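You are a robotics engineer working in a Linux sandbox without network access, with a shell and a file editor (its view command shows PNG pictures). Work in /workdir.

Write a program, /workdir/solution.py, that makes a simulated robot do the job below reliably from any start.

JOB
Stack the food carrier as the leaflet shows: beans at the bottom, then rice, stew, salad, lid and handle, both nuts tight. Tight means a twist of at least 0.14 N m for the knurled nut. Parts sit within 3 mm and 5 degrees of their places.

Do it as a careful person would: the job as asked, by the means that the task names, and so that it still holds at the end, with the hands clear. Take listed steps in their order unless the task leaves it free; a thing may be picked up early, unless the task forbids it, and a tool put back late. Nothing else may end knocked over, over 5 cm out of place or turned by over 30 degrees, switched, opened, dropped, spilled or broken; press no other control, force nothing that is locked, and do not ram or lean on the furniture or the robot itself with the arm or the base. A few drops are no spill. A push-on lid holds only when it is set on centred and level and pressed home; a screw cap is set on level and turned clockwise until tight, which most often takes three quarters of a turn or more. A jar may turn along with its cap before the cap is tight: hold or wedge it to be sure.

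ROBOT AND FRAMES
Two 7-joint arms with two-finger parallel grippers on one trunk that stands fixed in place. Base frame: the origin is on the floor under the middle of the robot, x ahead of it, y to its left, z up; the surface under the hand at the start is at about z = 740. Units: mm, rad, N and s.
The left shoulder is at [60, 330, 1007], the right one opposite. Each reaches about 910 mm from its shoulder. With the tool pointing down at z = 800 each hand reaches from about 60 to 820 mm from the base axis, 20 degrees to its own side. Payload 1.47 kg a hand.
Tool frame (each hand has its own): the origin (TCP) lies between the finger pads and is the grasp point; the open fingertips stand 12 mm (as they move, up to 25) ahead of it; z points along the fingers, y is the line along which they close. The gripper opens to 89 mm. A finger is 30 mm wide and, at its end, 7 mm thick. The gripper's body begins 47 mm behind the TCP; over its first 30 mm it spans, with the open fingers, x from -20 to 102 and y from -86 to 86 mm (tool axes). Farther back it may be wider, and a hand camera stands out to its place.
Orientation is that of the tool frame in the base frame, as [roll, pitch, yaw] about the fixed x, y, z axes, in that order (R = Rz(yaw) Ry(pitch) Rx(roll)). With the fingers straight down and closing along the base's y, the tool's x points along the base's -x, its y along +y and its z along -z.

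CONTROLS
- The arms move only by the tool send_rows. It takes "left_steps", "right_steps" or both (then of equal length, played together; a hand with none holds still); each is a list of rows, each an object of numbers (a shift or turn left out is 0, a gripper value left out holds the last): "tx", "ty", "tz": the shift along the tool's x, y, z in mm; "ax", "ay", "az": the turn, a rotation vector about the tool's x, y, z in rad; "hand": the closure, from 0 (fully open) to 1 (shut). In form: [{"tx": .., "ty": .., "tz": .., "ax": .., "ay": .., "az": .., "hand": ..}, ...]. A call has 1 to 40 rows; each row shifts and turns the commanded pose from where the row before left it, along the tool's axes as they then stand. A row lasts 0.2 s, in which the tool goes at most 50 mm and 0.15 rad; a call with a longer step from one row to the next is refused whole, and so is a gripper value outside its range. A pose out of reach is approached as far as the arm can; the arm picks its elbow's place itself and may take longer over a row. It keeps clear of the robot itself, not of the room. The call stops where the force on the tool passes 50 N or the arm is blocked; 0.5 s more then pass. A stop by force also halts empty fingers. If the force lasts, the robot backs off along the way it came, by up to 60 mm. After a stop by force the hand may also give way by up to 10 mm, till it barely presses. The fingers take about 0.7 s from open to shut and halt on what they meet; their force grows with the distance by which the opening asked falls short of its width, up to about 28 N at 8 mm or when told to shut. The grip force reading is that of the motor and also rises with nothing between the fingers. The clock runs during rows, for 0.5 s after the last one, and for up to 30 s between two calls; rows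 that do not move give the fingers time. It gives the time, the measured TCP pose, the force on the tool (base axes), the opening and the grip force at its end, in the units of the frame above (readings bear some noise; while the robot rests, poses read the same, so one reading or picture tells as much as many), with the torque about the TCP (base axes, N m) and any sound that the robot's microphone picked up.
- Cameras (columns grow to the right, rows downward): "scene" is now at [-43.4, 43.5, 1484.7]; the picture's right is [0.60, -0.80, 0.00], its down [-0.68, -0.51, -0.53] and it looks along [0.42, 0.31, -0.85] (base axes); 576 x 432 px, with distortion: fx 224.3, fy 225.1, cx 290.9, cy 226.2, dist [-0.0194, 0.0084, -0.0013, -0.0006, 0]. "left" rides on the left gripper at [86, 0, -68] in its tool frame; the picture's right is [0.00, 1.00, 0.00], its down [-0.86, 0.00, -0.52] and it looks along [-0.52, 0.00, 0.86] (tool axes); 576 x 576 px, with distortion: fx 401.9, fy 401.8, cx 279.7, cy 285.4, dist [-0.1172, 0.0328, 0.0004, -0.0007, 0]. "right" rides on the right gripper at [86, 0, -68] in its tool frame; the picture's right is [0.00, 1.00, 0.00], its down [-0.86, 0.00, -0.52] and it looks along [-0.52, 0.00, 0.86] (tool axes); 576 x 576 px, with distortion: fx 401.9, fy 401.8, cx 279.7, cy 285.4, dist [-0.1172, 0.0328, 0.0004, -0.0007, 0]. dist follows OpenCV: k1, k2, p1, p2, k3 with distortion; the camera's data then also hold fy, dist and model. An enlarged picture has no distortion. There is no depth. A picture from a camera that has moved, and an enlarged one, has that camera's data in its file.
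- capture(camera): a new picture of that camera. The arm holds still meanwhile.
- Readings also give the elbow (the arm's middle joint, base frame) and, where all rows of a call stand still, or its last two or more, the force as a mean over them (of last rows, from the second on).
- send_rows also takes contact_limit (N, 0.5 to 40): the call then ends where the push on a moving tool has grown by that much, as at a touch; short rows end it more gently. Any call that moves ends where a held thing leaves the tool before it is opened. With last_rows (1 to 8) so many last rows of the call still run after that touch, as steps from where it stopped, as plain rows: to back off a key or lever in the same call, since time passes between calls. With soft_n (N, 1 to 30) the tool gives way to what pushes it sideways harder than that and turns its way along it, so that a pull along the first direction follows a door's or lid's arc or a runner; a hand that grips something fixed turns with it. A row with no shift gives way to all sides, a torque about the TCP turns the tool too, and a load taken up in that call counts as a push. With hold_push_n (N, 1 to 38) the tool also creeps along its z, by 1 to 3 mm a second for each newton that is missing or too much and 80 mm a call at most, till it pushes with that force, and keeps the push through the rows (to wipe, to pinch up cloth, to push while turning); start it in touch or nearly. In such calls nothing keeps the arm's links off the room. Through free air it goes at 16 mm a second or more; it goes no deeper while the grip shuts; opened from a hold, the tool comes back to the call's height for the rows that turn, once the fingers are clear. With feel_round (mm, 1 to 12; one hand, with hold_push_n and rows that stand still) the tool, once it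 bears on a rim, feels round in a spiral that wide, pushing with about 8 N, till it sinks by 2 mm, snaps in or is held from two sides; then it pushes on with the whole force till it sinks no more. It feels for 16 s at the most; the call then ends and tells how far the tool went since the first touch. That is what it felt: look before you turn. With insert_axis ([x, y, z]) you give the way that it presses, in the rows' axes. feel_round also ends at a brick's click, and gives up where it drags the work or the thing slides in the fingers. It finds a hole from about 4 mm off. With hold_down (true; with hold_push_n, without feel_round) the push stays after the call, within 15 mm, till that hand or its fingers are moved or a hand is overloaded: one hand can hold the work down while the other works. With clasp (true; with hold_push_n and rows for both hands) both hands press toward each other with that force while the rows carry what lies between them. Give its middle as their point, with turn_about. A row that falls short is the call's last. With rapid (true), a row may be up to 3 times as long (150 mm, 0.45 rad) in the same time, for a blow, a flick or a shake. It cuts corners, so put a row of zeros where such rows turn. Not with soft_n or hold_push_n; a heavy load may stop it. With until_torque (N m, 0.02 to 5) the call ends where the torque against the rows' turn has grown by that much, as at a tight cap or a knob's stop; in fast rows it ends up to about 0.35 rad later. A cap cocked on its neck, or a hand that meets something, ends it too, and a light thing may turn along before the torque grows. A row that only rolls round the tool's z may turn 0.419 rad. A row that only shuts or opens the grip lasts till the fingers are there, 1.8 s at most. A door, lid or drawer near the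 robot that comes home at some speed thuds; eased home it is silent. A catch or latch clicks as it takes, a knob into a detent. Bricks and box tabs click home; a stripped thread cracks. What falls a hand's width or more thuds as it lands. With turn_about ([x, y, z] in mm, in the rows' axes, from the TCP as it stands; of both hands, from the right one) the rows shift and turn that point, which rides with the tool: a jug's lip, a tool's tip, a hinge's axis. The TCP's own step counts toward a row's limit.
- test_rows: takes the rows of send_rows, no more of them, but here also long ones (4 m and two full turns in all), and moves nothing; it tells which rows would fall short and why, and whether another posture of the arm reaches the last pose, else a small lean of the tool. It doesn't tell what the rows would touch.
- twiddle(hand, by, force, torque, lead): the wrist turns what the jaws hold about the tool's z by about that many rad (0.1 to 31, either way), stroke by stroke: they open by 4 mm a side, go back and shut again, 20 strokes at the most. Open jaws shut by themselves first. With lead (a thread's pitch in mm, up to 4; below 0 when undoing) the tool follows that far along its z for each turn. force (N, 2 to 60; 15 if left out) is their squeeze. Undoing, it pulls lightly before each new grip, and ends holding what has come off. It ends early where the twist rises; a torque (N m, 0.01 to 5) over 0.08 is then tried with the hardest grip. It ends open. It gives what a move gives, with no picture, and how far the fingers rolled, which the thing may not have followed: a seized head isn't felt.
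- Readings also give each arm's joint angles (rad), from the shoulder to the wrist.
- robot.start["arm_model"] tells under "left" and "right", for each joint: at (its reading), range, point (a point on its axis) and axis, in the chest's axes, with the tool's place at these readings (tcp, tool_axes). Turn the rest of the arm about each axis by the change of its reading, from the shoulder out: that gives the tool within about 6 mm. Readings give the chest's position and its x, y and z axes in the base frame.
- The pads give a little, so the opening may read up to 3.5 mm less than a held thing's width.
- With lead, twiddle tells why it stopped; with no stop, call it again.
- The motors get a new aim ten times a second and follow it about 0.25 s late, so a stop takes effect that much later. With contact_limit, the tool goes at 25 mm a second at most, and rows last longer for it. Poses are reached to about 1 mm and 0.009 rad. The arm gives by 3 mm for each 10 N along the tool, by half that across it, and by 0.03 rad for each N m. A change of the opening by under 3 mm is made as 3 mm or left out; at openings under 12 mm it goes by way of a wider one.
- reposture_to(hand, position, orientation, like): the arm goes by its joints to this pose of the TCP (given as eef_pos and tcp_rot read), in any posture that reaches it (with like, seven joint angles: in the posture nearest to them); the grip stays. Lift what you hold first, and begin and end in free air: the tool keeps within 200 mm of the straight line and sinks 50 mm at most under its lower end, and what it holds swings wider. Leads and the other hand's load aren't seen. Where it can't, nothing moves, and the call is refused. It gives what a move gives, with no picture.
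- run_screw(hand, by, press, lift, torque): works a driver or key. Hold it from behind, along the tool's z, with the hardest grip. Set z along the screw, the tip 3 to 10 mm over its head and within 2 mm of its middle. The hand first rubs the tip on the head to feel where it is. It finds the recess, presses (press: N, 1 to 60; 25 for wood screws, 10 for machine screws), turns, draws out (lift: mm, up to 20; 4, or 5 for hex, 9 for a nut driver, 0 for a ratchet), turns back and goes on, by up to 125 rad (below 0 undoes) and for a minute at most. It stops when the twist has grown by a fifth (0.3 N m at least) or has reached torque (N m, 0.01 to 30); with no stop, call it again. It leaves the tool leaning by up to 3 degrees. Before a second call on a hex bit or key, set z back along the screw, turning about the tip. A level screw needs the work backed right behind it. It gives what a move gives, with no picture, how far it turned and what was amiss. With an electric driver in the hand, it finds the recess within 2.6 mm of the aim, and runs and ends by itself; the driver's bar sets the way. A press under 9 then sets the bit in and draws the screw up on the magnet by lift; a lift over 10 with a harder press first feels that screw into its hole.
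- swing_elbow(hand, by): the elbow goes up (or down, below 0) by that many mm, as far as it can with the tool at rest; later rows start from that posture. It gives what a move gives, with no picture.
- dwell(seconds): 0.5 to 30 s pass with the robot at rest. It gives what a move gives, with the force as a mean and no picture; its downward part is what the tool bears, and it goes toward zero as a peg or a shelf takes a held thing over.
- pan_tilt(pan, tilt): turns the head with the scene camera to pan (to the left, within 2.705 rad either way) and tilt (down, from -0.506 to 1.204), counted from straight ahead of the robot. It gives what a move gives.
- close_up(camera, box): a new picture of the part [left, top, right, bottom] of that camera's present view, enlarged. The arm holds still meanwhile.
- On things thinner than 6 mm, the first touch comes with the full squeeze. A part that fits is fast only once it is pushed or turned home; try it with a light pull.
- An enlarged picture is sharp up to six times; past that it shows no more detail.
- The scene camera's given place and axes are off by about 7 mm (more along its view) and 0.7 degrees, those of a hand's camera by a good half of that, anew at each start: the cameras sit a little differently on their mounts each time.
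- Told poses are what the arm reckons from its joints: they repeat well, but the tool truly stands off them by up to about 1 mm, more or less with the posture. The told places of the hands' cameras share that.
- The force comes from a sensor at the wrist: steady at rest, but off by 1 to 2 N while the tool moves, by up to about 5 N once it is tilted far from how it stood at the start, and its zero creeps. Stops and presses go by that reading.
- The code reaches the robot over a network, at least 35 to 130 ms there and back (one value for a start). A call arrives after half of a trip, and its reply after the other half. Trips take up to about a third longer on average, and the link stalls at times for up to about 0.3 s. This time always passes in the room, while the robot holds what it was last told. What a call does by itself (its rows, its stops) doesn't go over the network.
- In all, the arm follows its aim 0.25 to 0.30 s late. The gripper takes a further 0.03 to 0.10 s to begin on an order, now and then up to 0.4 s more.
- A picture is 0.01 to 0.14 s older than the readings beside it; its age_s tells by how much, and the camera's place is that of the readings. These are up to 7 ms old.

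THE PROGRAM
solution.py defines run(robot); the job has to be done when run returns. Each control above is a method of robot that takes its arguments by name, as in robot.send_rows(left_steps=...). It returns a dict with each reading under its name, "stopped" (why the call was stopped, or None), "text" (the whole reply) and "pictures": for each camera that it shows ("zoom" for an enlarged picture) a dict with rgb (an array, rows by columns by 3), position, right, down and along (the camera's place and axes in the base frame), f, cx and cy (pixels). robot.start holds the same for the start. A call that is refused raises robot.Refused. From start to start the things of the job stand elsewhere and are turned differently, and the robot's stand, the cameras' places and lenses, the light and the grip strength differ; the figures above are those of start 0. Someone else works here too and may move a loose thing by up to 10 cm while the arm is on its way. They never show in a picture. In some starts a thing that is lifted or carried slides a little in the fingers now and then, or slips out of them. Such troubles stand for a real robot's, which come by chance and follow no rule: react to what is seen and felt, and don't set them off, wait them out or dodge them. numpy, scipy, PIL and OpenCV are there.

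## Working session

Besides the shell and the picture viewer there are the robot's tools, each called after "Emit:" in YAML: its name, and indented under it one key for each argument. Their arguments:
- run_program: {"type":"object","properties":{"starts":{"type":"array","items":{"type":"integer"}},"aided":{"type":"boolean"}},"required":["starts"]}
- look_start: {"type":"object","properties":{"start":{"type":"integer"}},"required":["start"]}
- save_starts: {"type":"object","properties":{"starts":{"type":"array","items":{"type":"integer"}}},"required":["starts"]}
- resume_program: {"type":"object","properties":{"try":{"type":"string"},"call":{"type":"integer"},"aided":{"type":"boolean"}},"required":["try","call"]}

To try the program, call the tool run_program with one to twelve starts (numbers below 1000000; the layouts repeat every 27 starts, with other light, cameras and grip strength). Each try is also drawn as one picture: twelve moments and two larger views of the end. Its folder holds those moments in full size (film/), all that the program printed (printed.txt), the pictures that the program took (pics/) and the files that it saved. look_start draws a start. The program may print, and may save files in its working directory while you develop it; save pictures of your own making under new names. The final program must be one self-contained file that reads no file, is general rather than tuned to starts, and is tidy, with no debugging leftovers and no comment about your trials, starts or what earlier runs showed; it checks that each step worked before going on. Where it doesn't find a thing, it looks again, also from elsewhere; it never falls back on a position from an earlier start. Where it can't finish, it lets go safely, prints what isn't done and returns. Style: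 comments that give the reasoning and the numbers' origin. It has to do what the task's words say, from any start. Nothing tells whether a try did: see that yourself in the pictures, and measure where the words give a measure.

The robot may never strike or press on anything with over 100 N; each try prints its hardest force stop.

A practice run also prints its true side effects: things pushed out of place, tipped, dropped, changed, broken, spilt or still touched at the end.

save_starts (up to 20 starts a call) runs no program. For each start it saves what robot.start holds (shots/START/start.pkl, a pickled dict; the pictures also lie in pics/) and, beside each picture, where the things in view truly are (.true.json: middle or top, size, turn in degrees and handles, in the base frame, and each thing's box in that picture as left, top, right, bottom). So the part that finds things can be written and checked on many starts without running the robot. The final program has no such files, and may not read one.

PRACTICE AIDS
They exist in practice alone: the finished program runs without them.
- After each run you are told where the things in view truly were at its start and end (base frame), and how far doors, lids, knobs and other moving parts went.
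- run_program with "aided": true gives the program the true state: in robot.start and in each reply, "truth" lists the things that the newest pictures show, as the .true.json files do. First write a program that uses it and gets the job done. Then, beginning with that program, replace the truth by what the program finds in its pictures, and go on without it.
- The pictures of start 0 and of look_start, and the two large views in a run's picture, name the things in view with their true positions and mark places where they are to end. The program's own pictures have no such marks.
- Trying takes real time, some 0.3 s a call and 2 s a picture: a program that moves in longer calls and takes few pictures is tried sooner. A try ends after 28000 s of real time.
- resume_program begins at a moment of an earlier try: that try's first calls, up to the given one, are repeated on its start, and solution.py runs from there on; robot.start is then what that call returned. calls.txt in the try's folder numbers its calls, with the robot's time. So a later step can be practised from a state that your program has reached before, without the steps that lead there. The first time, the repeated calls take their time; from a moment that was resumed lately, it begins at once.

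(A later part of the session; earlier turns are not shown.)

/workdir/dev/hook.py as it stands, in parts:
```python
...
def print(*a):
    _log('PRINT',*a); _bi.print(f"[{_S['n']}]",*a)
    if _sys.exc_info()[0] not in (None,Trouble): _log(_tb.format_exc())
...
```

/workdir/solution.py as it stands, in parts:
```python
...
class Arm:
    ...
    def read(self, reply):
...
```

View /tmp/m.png

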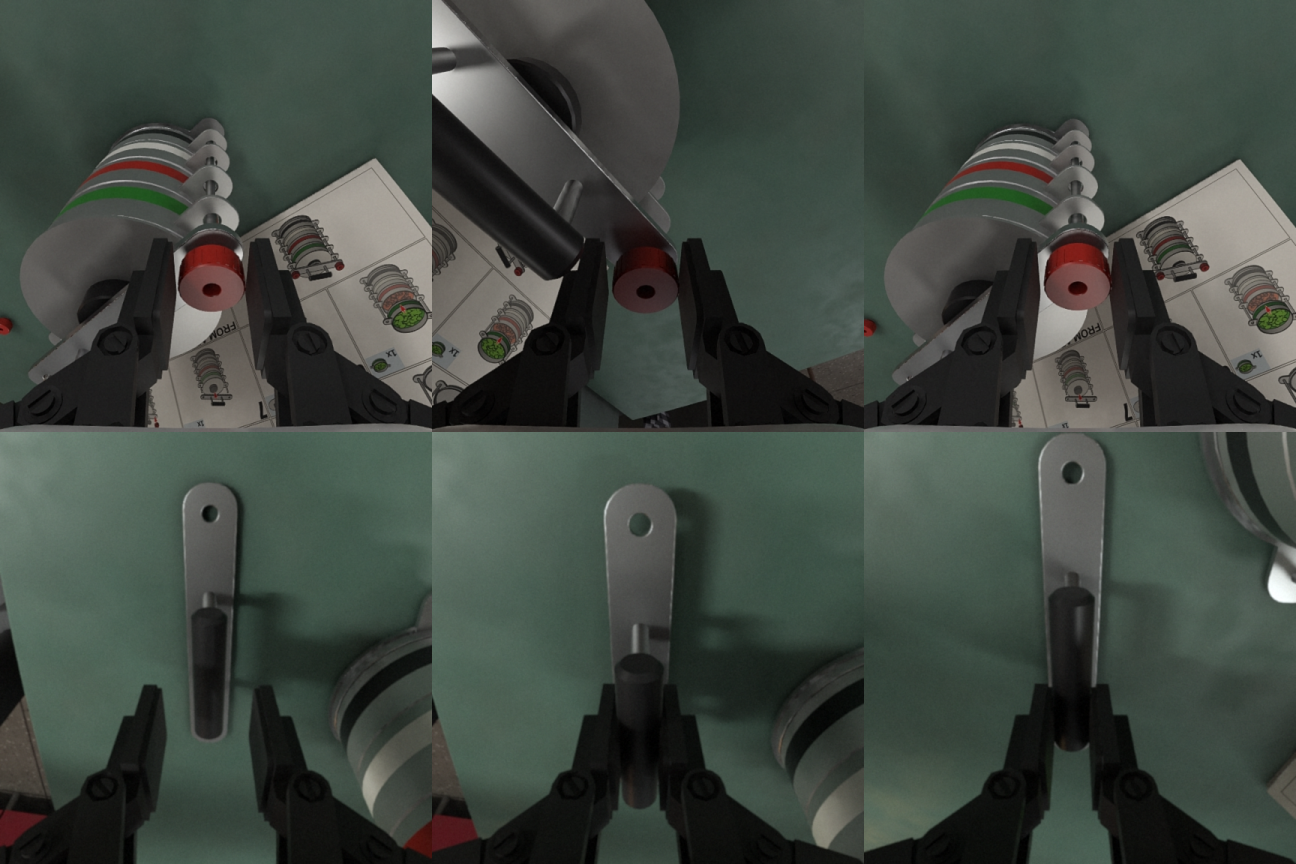

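Emit:
run_program:
  starts: [627,628,629,630,631,632,633,634,635,636,637,638]

```text
start 627: the program ran to its end; ended at 652 s after 461 calls; force stops 0; side effects: none; picture: runs/041_start627/film.png
truly, at the start (base frame, mm): carrier frame middle [579.0, 486.0, 843.0], turned -42.0 degrees; black bean pan middle [427.0, 140.0, 763.0], turned 106.0 degrees; white rice pan middle [615.0, 694.0, 763.0], turned -87.0 degrees; red stew pan middle [430.0, 723.0, 763.0], turned 113.0 degrees; green salad pan middle [598.0, 217.0, 763.0], turned -89.0 degrees; carrier lid middle [653.0, 901.0, 751.0], turned -66.0 degrees; carrying handle middle [438.0, 496.0, 764.0], turned -94.0 degrees; knurled nut middle [536.0, 84.0, 748.0], turned -8.0 degrees; knurled nut middle [601.0, 54.0, 748.0], turned -141.0 degrees
truly, at the end (base frame, mm): carrier frame middle [579.0, 486.0, 843.0], turned -41.0 degrees; black bean pan middle [580.0, 486.0, 768.0], turned 139.0 degrees; white rice pan middle [580.0, 486.0, 808.0], turned -41.0 degrees; red stew pan middle [578.0, 486.0, 848.0], turned 139.0 degrees; green salad pan middle [579.0, 486.0, 888.0], turned -41.0 degrees; carrier lid middle [580.0, 487.0, 916.0], turned -93.0 degrees; carrying handle middle [579.0, 485.0, 952.0], turned 139.0 degrees; knurled nut middle [633.0, 439.0, 942.0], turned 35.0 degrees
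rice: it isn't where it was
salad: stopped in row 8 (left hand): the held thing left the tool
The carrier is stacked and both nuts are tight.

start 628: the program ran to its end; ended at 698 s after 473 calls; force stops 0; side effects: none; picture: runs/041_start628/film.png
truly, at the start (base frame, mm): carrier frame middle [546.0, 496.0, 843.0], turned -88.0 degrees; black bean pan middle [445.0, 256.0, 763.0], turned 171.0 degrees; white rice pan middle [610.0, 695.0, 763.0], turned -90.0 degrees; red stew pan middle [422.0, 805.0, 763.0], turned -117.0 degrees; green salad pan middle [610.0, 265.0, 763.0], turned -90.0 degrees; carrier lid middle [640.0, 915.0, 751.0], turned 123.0 degrees; carrying handle middle [410.0, 449.0, 764.0], turned 60.0 degrees; knurled nut middle [593.0, 128.0, 748.0], turned -33.0 degrees; knurled nut middle [690.0, 20.0, 748.0], turned -120.0 degrees
truly, at the end (base frame, mm): carrier frame middle [546.0, 496.0, 843.0], turned -89.0 degrees; black bean pan middle [546.0, 496.0, 768.0], turned -89.0 degrees; white rice pan middle [546.0, 496.0, 808.0], turned -89.0 degrees; red stew pan middle [546.0, 496.0, 848.0], turned -89.0 degrees; green salad pan middle [546.0, 496.0, 888.0], turned -88.0 degrees; carrier lid middle [546.0, 495.0, 916.0], turned 143.0 degrees; carrying handle middle [546.0, 496.0, 952.0], turned 92.0 degrees; knurled nut middle [548.0, 424.0, 942.0], turned -4.0 degrees
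handle: it isn't where it was
nut 1: the arm doesn't get to its aim
The carrier is stacked and both nuts are tight.

start 629: the program ran to its end; ended at 620 s after 458 calls; force stops 0; side effects: none; picture: runs/041_start629/film.png
truly, at the start (base frame, mm): carrier frame middle [652.0, 371.0, 843.0], turned 93.0 degrees; black bean pan middle [560.0, 146.0, 763.0], turned 89.0 degrees; white rice pan middle [727.0, 577.0, 763.0], turned -96.0 degrees; red stew pan middle [557.0, 636.0, 763.0], turned -82.0 degrees; green salad pan middle [709.0, 174.0, 763.0], turned -84.0 degrees; carrier lid middle [639.0, 830.0, 751.0], turned 45.0 degrees; carrying handle middle [530.0, 386.0, 764.0], turned -99.0 degrees; knurled nut middle [609.0, -37.0, 748.0], turned -144.0 degrees; knurled nut middle [742.0, 51.0, 748.0], turned -90.0 degrees
truly, at the end (base frame, mm): carrier frame middle [653.0, 369.0, 843.0], turned 94.0 degrees; black bean pan middle [654.0, 370.0, 768.0], turned 94.0 degrees; white rice pan middle [653.0, 370.0, 808.0], turned -87.0 degrees; red stew pan middle [654.0, 369.0, 848.0], turned -86.0 degrees; green salad pan middle [654.0, 369.0, 888.0], turned -86.0 degrees; carrier lid middle [654.0, 369.0, 916.0], turned 59.0 degrees; carrying handle middle [654.0, 369.0, 952.0], turned -86.0 degrees; knurled nut middle [658.0, 298.0, 942.0], turned -113.0 degrees; knurled nut middle [648.0, 441.0, 942.0], turned -63.0 degrees
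rice: it isn't where it was
The carrier is stacked and both nuts are tight.

start 630: the program ran to its end; ended at 601 s after 423 calls; force stops 0; side effects: none; picture: runs/041_start630/film.png
truly, at the start (base frame, mm): carrier frame middle [607.0, 401.0, 843.0], turned 2.0 degrees; black bean pan middle [477.0, 188.0, 763.0], turned -92.0 degrees; white rice pan middle [676.0, 649.0, 763.0], turned -83.0 degrees; red stew pan middle [485.0, 672.0, 763.0], turned -129.0 degrees; green salad pan middle [671.0, 233.0, 763.0], turned -85.0 degrees; carrier lid middle [531.0, 852.0, 751.0], turned 178.0 degrees; carrying handle middle [464.0, 393.0, 764.0], turned 97.0 degrees; knurled nut middle [582.0, 109.0, 748.0], turned -45.0 degrees; knurled nut middle [662.0, -13.0, 748.0], turned 175.0 degrees
truly, at the end (base frame, mm): carrier frame middle [607.0, 401.0, 843.0], turned 1.0 degrees; black bean pan middle [607.0, 402.0, 768.0], turned 1.0 degrees; white rice pan middle [608.0, 400.0, 808.0], turned 1.0 degrees; red stew pan middle [607.0, 400.0, 848.0], turned -179.0 degrees; green salad pan middle [607.0, 400.0, 888.0], turned 1.0 degrees; carrier lid middle [606.0, 401.0, 916.0], turned 136.0 degrees; carrying handle middle [606.0, 401.0, 952.0], turned 1.0 degrees; knurled nut middle [535.0, 399.0, 942.0], turned -14.0 degrees; knurled nut middle [679.0, 402.0, 942.0], turned -149.0 degrees
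rice: it isn't where it was
The carrier is stacked and both nuts are tight.

start 631: the program ran to its end; ended at 628 s after 446 calls; force stops 0; side effects: none; picture: runs/041_start631/film.png
truly, at the start (base frame, mm): carrier frame middle [703.0, 447.0, 843.0], turned -75.0 degrees; black bean pan middle [526.0, 191.0, 763.0], turned 101.0 degrees; white rice pan middle [704.0, 657.0, 763.0], turned -86.0 degrees; red stew pan middle [560.0, 796.0, 763.0], turned -90.0 degrees; green salad pan middle [701.0, 213.0, 763.0], turned -92.0 degrees; carrier lid middle [724.0, 849.0, 751.0], turned 133.0 degrees; carrying handle middle [506.0, 474.0, 764.0], turned -74.0 degrees; knurled nut middle [752.0, -11.0, 748.0], turned 130.0 degrees; knurled nut middle [719.0, 80.0, 748.0], turned -130.0 degrees
truly, at the end (base frame, mm): carrier frame middle [702.0, 447.0, 843.0], turned -75.0 degrees; black bean pan middle [702.0, 447.0, 768.0], turned 105.0 degrees; white rice pan middle [703.0, 447.0, 808.0], turned -75.0 degrees; red stew pan middle [703.0, 446.0, 848.0], turned -75.0 degrees; green salad pan middle [703.0, 447.0, 888.0], turned -75.0 degrees; carrier lid middle [703.0, 447.0, 916.0], turned 151.0 degrees; carrying handle middle [703.0, 447.0, 952.0], turned -75.0 degrees; knurled nut middle [721.0, 377.0, 942.0], turned -107.0 degrees; knurled nut middle [683.0, 516.0, 942.0], turned -91.0 degrees
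The carrier is stacked and both nuts are tight.

start 632: the program ran to its end; ended at 679 s after 456 calls; force stops 0; side effects: none; picture: runs/041_start632/film.png
truly, at the start (base frame, mm): carrier frame middle [692.0, 372.0, 843.0], turned -82.0 degrees; black bean pan middle [505.0, 133.0, 763.0], turned 121.0 degrees; white rice pan middle [715.0, 598.0, 763.0], turned -82.0 degrees; red stew pan middle [563.0, 640.0, 763.0], turned -84.0 degrees; green salad pan middle [704.0, 177.0, 763.0], turned -92.0 degrees; carrier lid middle [794.0, 793.0, 751.0], turned -24.0 degrees; carrying handle middle [559.0, 443.0, 764.0], turned -97.0 degrees; knurled nut middle [531.0, -26.0, 748.0], turned -110.0 degrees; knurled nut middle [715.0, 6.0, 748.0], turned 163.0 degrees
truly, at the end (base frame, mm): carrier frame middle [692.0, 372.0, 843.0], turned -82.0 degrees; black bean pan middle [694.0, 373.0, 768.0], turned 98.0 degrees; white rice pan middle [694.0, 373.0, 808.0], turned -82.0 degrees; red stew pan middle [693.0, 373.0, 848.0], turned -82.0 degrees; green salad pan middle [693.0, 372.0, 888.0], turned -82.0 degrees; carrier lid middle [692.0, 372.0, 916.0], turned -98.0 degrees; carrying handle middle [693.0, 372.0, 952.0], turned -81.0 degrees; knurled nut middle [703.0, 301.0, 942.0], turned -76.0 degrees; knurled nut middle [682.0, 444.0, 942.0], turned -68.0 degrees
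beans: it isn't where it was
The carrier is stacked and both nuts are tight.

start 633: the program ran to its end; ended at 723 s after 516 calls; force stops 0; side effects: none; picture: runs/041_start633/film.png
truly, at the start (base frame, mm): carrier frame middle [710.0, 313.0, 843.0], turned 110.0 degrees; black bean pan middle [535.0, 132.0, 763.0], turned -97.0 degrees; white rice pan middle [714.0, 542.0, 763.0], turned -77.0 degrees; red stew pan middle [543.0, 621.0, 763.0], turned -86.0 degrees; green salad pan middle [694.0, 109.0, 763.0], turned -92.0 degrees; carrier lid middle [730.0, 743.0, 751.0], turned 24.0 degrees; carrying handle middle [550.0, 369.0, 764.0], turned -117.0 degrees; knurled nut middle [682.0, -14.0, 748.0], turned 66.0 degrees; knurled nut middle [763.0, -52.0, 748.0], turned 43.0 degrees
truly, at the end (base frame, mm): carrier frame middle [699.0, 314.0, 843.0], turned 108.0 degrees; black bean pan middle [698.0, 314.0, 768.0], turned -72.0 degrees; white rice pan middle [701.0, 315.0, 808.0], turned -72.0 degrees; red stew pan middle [699.0, 313.0, 848.0], turned -72.0 degrees; green salad pan middle [700.0, 314.0, 888.0], turned -72.0 degrees; carrier lid middle [700.0, 314.0, 916.0], turned -60.0 degrees; carrying handle middle [700.0, 313.0, 952.0], turned -72.0 degrees; knurled nut middle [677.0, 382.0, 942.0], turned 107.0 degrees; knurled nut middle [721.0, 245.0, 942.0], turned 66.0 degrees
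stew: it has slid in the fingers
handle: it has slid in the fingers
handle: stopped in row 8 (left hand): the held thing left the tool
The carrier is stacked and both nuts are tight.

start 634: the program ran to its end; ended at 728 s after 520 calls; force stops 0; side effects: none; picture: runs/041_start634/film.png
truly, at the start (base frame, mm): carrier frame middle [683.0, 377.0, 843.0], turned -2.0 degrees; black bean pan middle [545.0, 134.0, 763.0], turned 80.0 degrees; white rice pan middle [723.0, 588.0, 763.0], turned -86.0 degrees; red stew pan middle [545.0, 601.0, 763.0], turned 87.0 degrees; green salad pan middle [714.0, 192.0, 763.0], turned 85.0 degrees; carrier lid middle [684.0, 854.0, 751.0], turned -43.0 degrees; carrying handle middle [517.0, 373.0, 764.0], turned -79.0 degrees; knurled nut middle [656.0, 68.0, 748.0], turned -174.0 degrees; knurled nut middle [681.0, -39.0, 748.0], turned -3.0 degrees
truly, at the end (base frame, mm): carrier frame middle [657.0, 377.0, 843.0], turned -1.0 degrees; black bean pan middle [656.0, 377.0, 768.0], turned 178.0 degrees; white rice pan middle [658.0, 376.0, 808.0], turned 179.0 degrees; red stew pan middle [658.0, 376.0, 848.0], turned -1.0 degrees; green salad pan middle [657.0, 377.0, 888.0], turned 179.0 degrees; carrier lid middle [657.0, 376.0, 916.0], turned -78.0 degrees; carrying handle middle [657.0, 376.0, 952.0], turned 178.0 degrees; knurled nut middle [585.0, 378.0, 942.0], turned -145.0 degrees; knurled nut middle [729.0, 375.0, 942.0], turned 16.0 degrees
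salad: stopped in row 5 (left hand): the held thing left the tool
handle: stopped in row 9 (left hand): the held thing left the tool
The carrier is stacked and both nuts are tight.

start 635: the program ran to its end; ended at 685 s after 471 calls; force stops 0; side effects: none; picture: runs/041_start635/film.png
truly, at the start (base frame, mm): carrier frame middle [678.0, 321.0, 843.0], turned -95.0 degrees; black bean pan middle [540.0, 10.0, 763.0], turned 111.0 degrees; white rice pan middle [735.0, 525.0, 763.0], turned -91.0 degrees; red stew pan middle [573.0, 564.0, 763.0], turned -86.0 degrees; green salad pan middle [728.0, 91.0, 763.0], turned -90.0 degrees; carrier lid middle [609.0, 805.0, 751.0], turned -161.0 degrees; carrying handle middle [517.0, 320.0, 764.0], turned -87.0 degrees; knurled nut middle [719.0, -165.0, 748.0], turned 29.0 degrees; knurled nut middle [860.0, 39.0, 748.0], turned -159.0 degrees
truly, at the end (base frame, mm): carrier frame middle [678.0, 322.0, 843.0], turned -96.0 degrees; black bean pan middle [678.0, 322.0, 768.0], turned 84.0 degrees; white rice pan middle [678.0, 323.0, 808.0], turned -96.0 degrees; red stew pan middle [679.0, 322.0, 848.0], turned -96.0 degrees; green salad pan middle [678.0, 322.0, 888.0], turned -96.0 degrees; carrier lid middle [678.0, 321.0, 916.0], turned -159.0 degrees; carrying handle middle [678.0, 321.0, 952.0], turned -96.0 degrees; knurled nut middle [670.0, 250.0, 942.0], turned 59.0 degrees; knurled nut middle [686.0, 393.0, 942.0], turned -88.0 degrees
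The carrier is stacked and both nuts are tight.

start 636: the program ran to its end; ended at 567 s after 402 calls; force stops 0; side effects: none; picture: runs/041_start636/film.png
truly, at the start (base frame, mm): carrier frame middle [664.0, 437.0, 843.0], turned 66.0 degrees; black bean pan middle [565.0, 199.0, 763.0], turned -84.0 degrees; white rice pan middle [709.0, 651.0, 763.0], turned -89.0 degrees; red stew pan middle [525.0, 644.0, 763.0], turned -92.0 degrees; green salad pan middle [710.0, 215.0, 763.0], turned -90.0 degrees; carrier lid middle [561.0, 841.0, 751.0], turned 39.0 degrees; carrying handle middle [531.0, 401.0, 764.0], turned -93.0 degrees; knurled nut middle [571.0, 71.0, 748.0], turned 95.0 degrees; knurled nut middle [637.0, 0.0, 748.0], turned 29.0 degrees
truly, at the end (base frame, mm): carrier frame middle [663.0, 437.0, 843.0], turned 66.0 degrees; black bean pan middle [664.0, 437.0, 768.0], turned -114.0 degrees; white rice pan middle [664.0, 437.0, 808.0], turned -115.0 degrees; red stew pan middle [664.0, 436.0, 848.0], turned -114.0 degrees; green salad pan middle [664.0, 436.0, 888.0], turned -115.0 degrees; carrier lid middle [663.0, 436.0, 916.0], turned 3.0 degrees; carrying handle middle [664.0, 436.0, 952.0], turned -114.0 degrees; knurled nut middle [634.0, 371.0, 942.0], turned 126.0 degrees; knurled nut middle [693.0, 502.0, 942.0], turned 65.0 degrees
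The carrier is stacked and both nuts are tight.

start 637: the program ran to its end; ended at 709 s after 459 calls; force stops 0; side effects: none; picture: runs/041_start637/film.png
truly, at the start (base frame, mm): carrier frame middle [624.0, 423.0, 843.0], turned 10.0 degrees; black bean pan middle [507.0, 233.0, 763.0], turned -83.0 degrees; white rice pan middle [667.0, 634.0, 763.0], turned -91.0 degrees; red stew pan middle [500.0, 799.0, 763.0], turned 65.0 degrees; green salad pan middle [663.0, 206.0, 763.0], turned -87.0 degrees; carrier lid middle [713.0, 891.0, 751.0], turned 80.0 degrees; carrying handle middle [473.0, 496.0, 764.0], turned -75.0 degrees; knurled nut middle [523.0, 79.0, 748.0], turned 12.0 degrees; knurled nut middle [806.0, 12.0, 748.0], turned 61.0 degrees; food carrier leaflet middle [842.0, 432.0, 873.0], turned -91.0 degrees
truly, at the end (base frame, mm): carrier frame middle [624.0, 422.0, 843.0], turned 10.0 degrees; black bean pan middle [624.0, 422.0, 768.0], turned 10.0 degrees; white rice pan middle [624.0, 422.0, 808.0], turned -170.0 degrees; red stew pan middle [624.0, 422.0, 848.0], turned 10.0 degrees; green salad pan middle [624.0, 422.0, 888.0], turned 10.0 degrees; carrier lid middle [624.0, 422.0, 916.0], turned 48.0 degrees; carrying handle middle [624.0, 422.0, 952.0], turned -171.0 degrees; knurled nut middle [694.0, 434.0, 942.0], turned 51.0 degrees; knurled nut middle [553.0, 410.0, 942.0], turned 49.0 degrees
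beans: it isn't where it was
The carrier is stacked and both nuts are tight.

start 638: the program ran to its end; ended at 704 s after 488 calls; force stops 0; side effects: none; picture: runs/041_start638/film.png
truly, at the start (base frame, mm): carrier frame middle [522.0, 489.0, 843.0], turned 92.0 degrees; black bean pan middle [443.0, 274.0, 763.0], turned -87.0 degrees; white rice pan middle [610.0, 695.0, 763.0], turned -90.0 degrees; red stew pan middle [457.0, 749.0, 763.0], turned -78.0 degrees; green salad pan middle [587.0, 249.0, 763.0], turned 96.0 degrees; carrier lid middle [657.0, 925.0, 751.0], turned -168.0 degrees; carrying handle middle [398.0, 516.0, 764.0], turned -96.0 degrees; knurled nut middle [418.0, 122.0, 748.0], turned 80.0 degrees; knurled nut middle [606.0, 56.0, 748.0], turned 112.0 degrees
truly, at the end (base frame, mm): carrier frame middle [521.0, 488.0, 843.0], turned 92.0 degrees; black bean pan middle [521.0, 489.0, 768.0], turned -88.0 degrees; white rice pan middle [522.0, 489.0, 808.0], turned -88.0 degrees; red stew pan middle [522.0, 488.0, 848.0], turned -88.0 degrees; green salad pan middle [522.0, 489.0, 888.0], turned 92.0 degrees; carrier lid middle [522.0, 489.0, 916.0], turned -148.0 degrees; carrying handle middle [522.0, 489.0, 952.0], turned -88.0 degrees; knurled nut middle [523.0, 416.0, 942.0], turned 116.0 degrees
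beans: it isn't where it was
rice: stopped in row 3 (left hand): the held thing left the tool
handle: it doesn't lie in the fingers as it should
The carrier is stacked and both nuts are tight.
```

```bash
cd /workdir && md5sum solution.py && python3 -c "import ast;ast.parse(open('solution.py').read());print('parses')" && for s in 621 622 627 628 638; do d=$(ls -d runs/04[01]_start$s); echo "== $d"; ls $d/pics/*left.png | tail -3; tail -6 $d/printed.txt; done; cat mont.py
```

```text
6bca4ec47b11310be427292810957aad  solution.py
parses
== runs/040_start621
runs/040_start621/pics/466_left.png
runs/040_start621/pics/471_left.png
runs/040_start621/pics/473_left.png
lid: stopped in row 11 (left hand): the held thing left the tool
handle: it doesn't lie in the fingers as it should
The carrier is stacked and both nuts are tight.
== runs/040_start622
runs/040_start622/pics/461_left.png
runs/040_start622/pics/466_left.png
runs/040_start622/pics/468_left.png
The carrier is stacked and both nuts are tight.
== runs/041_start627
runs/041_start627/pics/483_left.png
runs/041_start627/pics/489_left.png
runs/041_start627/pics/491_left.png
rice: it isn't where it was
salad: stopped in row 8 (left hand): the held thing left the tool
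The carrier is stacked and both nuts are tight.
== runs/041_start628
runs/041_start628/pics/502_left.png
runs/041_start628/pics/507_left.png
runs/041_start628/pics/509_left.png
handle: it isn't where it was
nut 1: the arm doesn't get to its aim
The carrier is stacked and both nuts are tight.
== runs/041_start638
runs/041_start638/pics/511_left.png
runs/041_start638/pics/516_left.png
runs/041_start638/pics/518_left.png
beans: it isn't where it was
rice: stopped in row 3 (left hand): the held thing left the tool
handle: it doesn't lie in the fingers as it should
The carrier is stacked and both nuts are tight.
import sys,cv2,numpy as np
def mont(files,out,cols,scale=1.0):
    ims=[cv2.imread(f) for f in files]
    h=max(i.shape[0] for i in ims); w=max(i.shape[1] for i in ims)
    rows=(len(ims)+cols-1)//cols
    M=np.zeros((rows*h,cols*w,3),np.uint8)
    for k,i in enumerate(ims):
        M[k//cols*h:k//cols*h+i.shape[0],k%cols*w:k%cols*w+i.shape[1]]=i
    if scale!=1: M=cv2.resize(M,None,fx=scale,fy=scale,interpolation=cv2.INTER_AREA)
    cv2.imwrite(out,M)
if __name__=='__main__':
    mont(sys.argv[4:],sys.argv[1],int(sys.argv[2]),float(sys.argv[3]))
```

```bash
cd /workdir && f=""; for s in 621 622 627 628 638; do d=$(ls -d runs/04[01]_start$s); f="$f $(ls $d/pics/*left.png | tail -2 | tr '\n' ' ')"; done; python3 mont.py /tmp/m.png 4 0.8 $f; echo $f; ls runs/041_start627 runs/041_start627/film
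```

```text
runs/040_start621/pics/471_left.png runs/040_start621/pics/473_left.png runs/040_start622/pics/466_left.png runs/040_start622/pics/468_left.png runs/041_start627/pics/489_left.png runs/041_start627/pics/491_left.png runs/041_start628/pics/507_left.png runs/041_start628/pics/509_left.png runs/041_start638/pics/516_left.png runs/041_start638/pics/518_left.png
runs/041_start627:
calls.txt
film
film.png
pics
printed.txt
solution.py

runs/041_start627/film:
00_0s.png
01_35s.png
02_67s.png
03_93s.png
04_124s.png
05_158s.png
06_213s.png
07_266s.png
08_333s.png
09_413s.png
10_537s.png
11_652s.png
```

View /tmp/m.png

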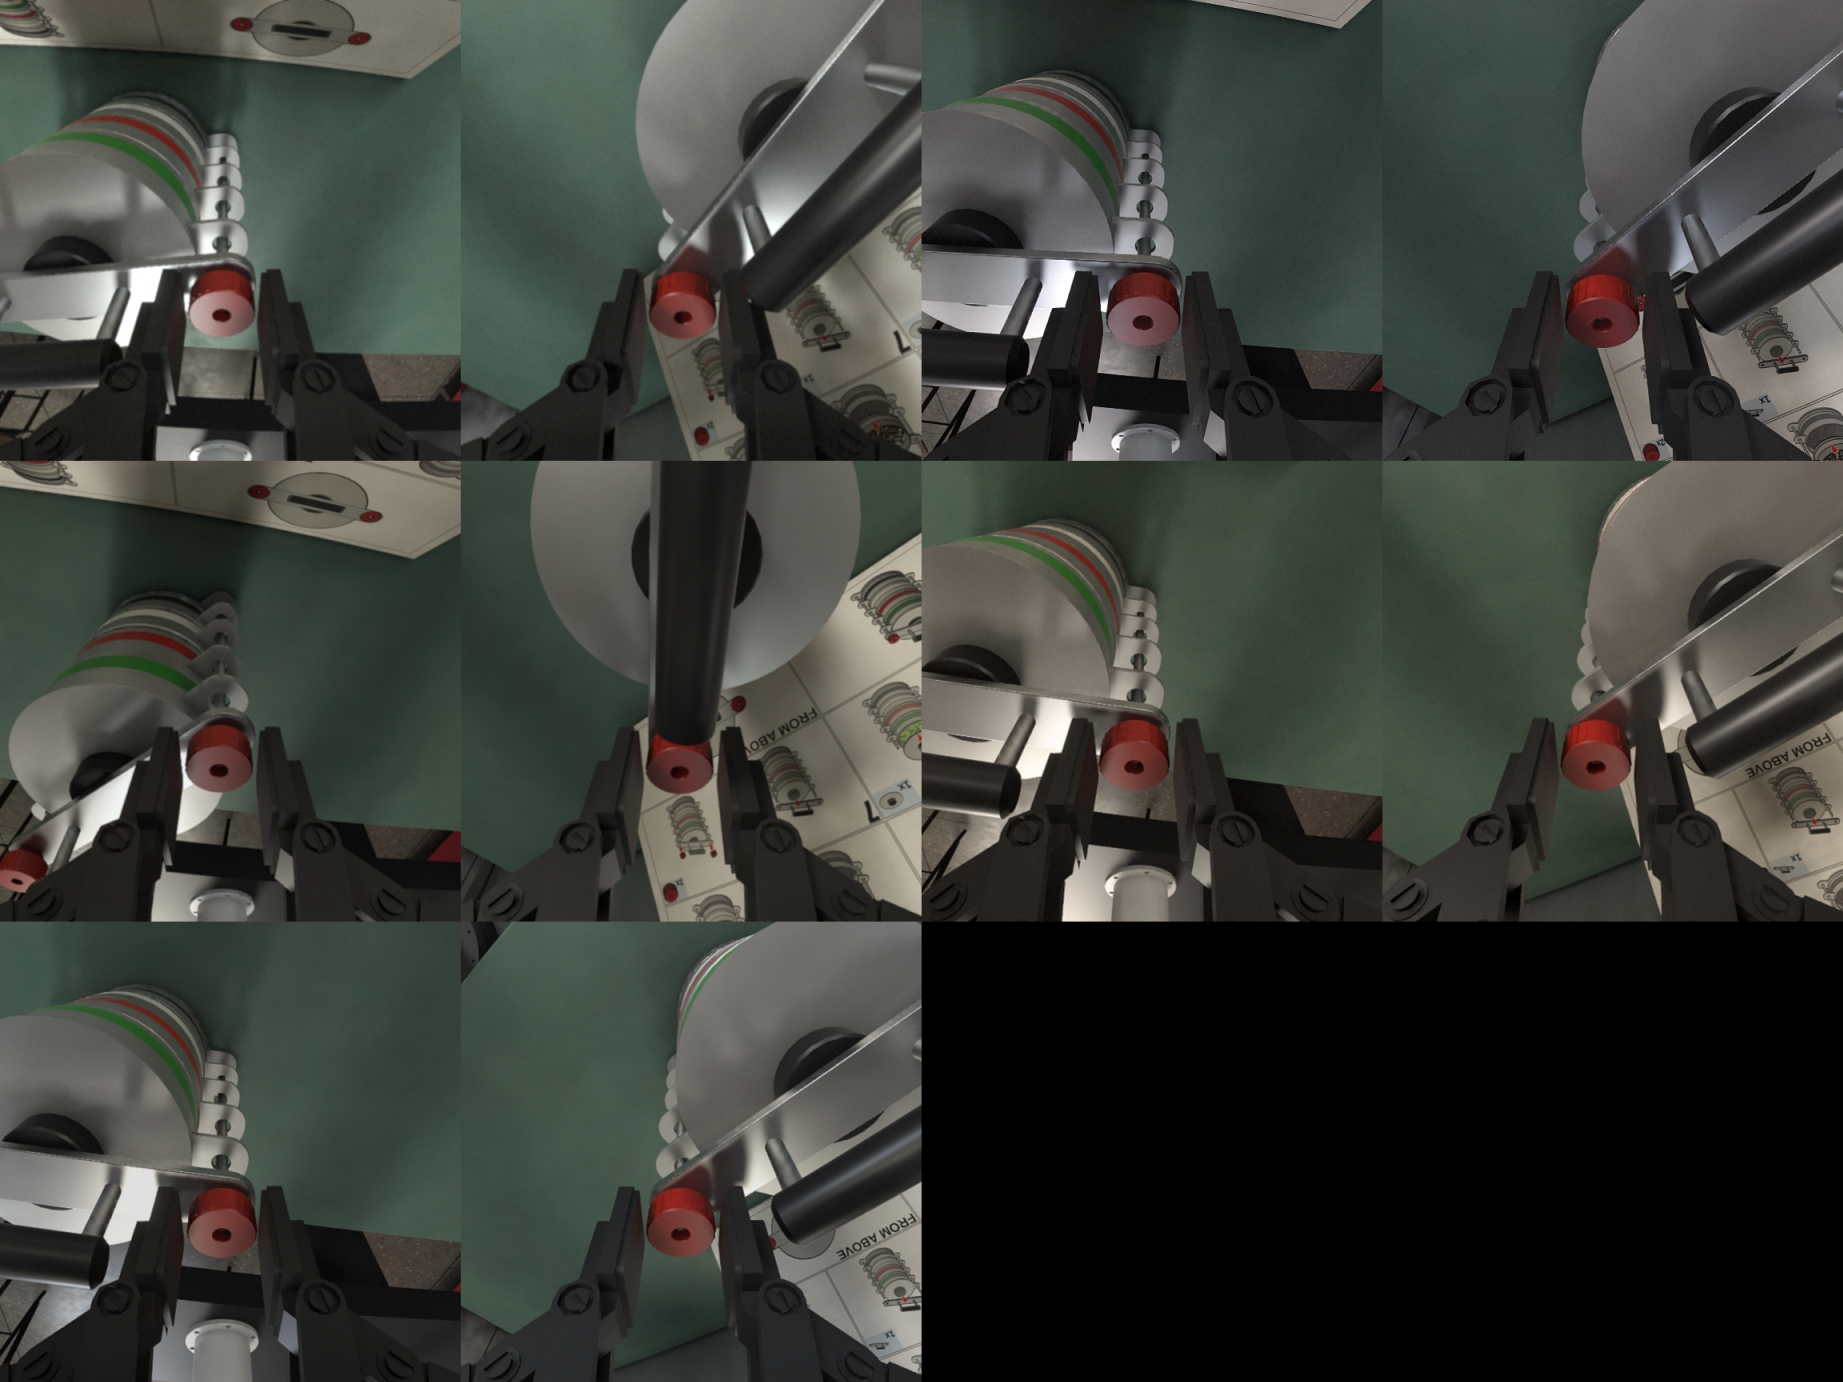

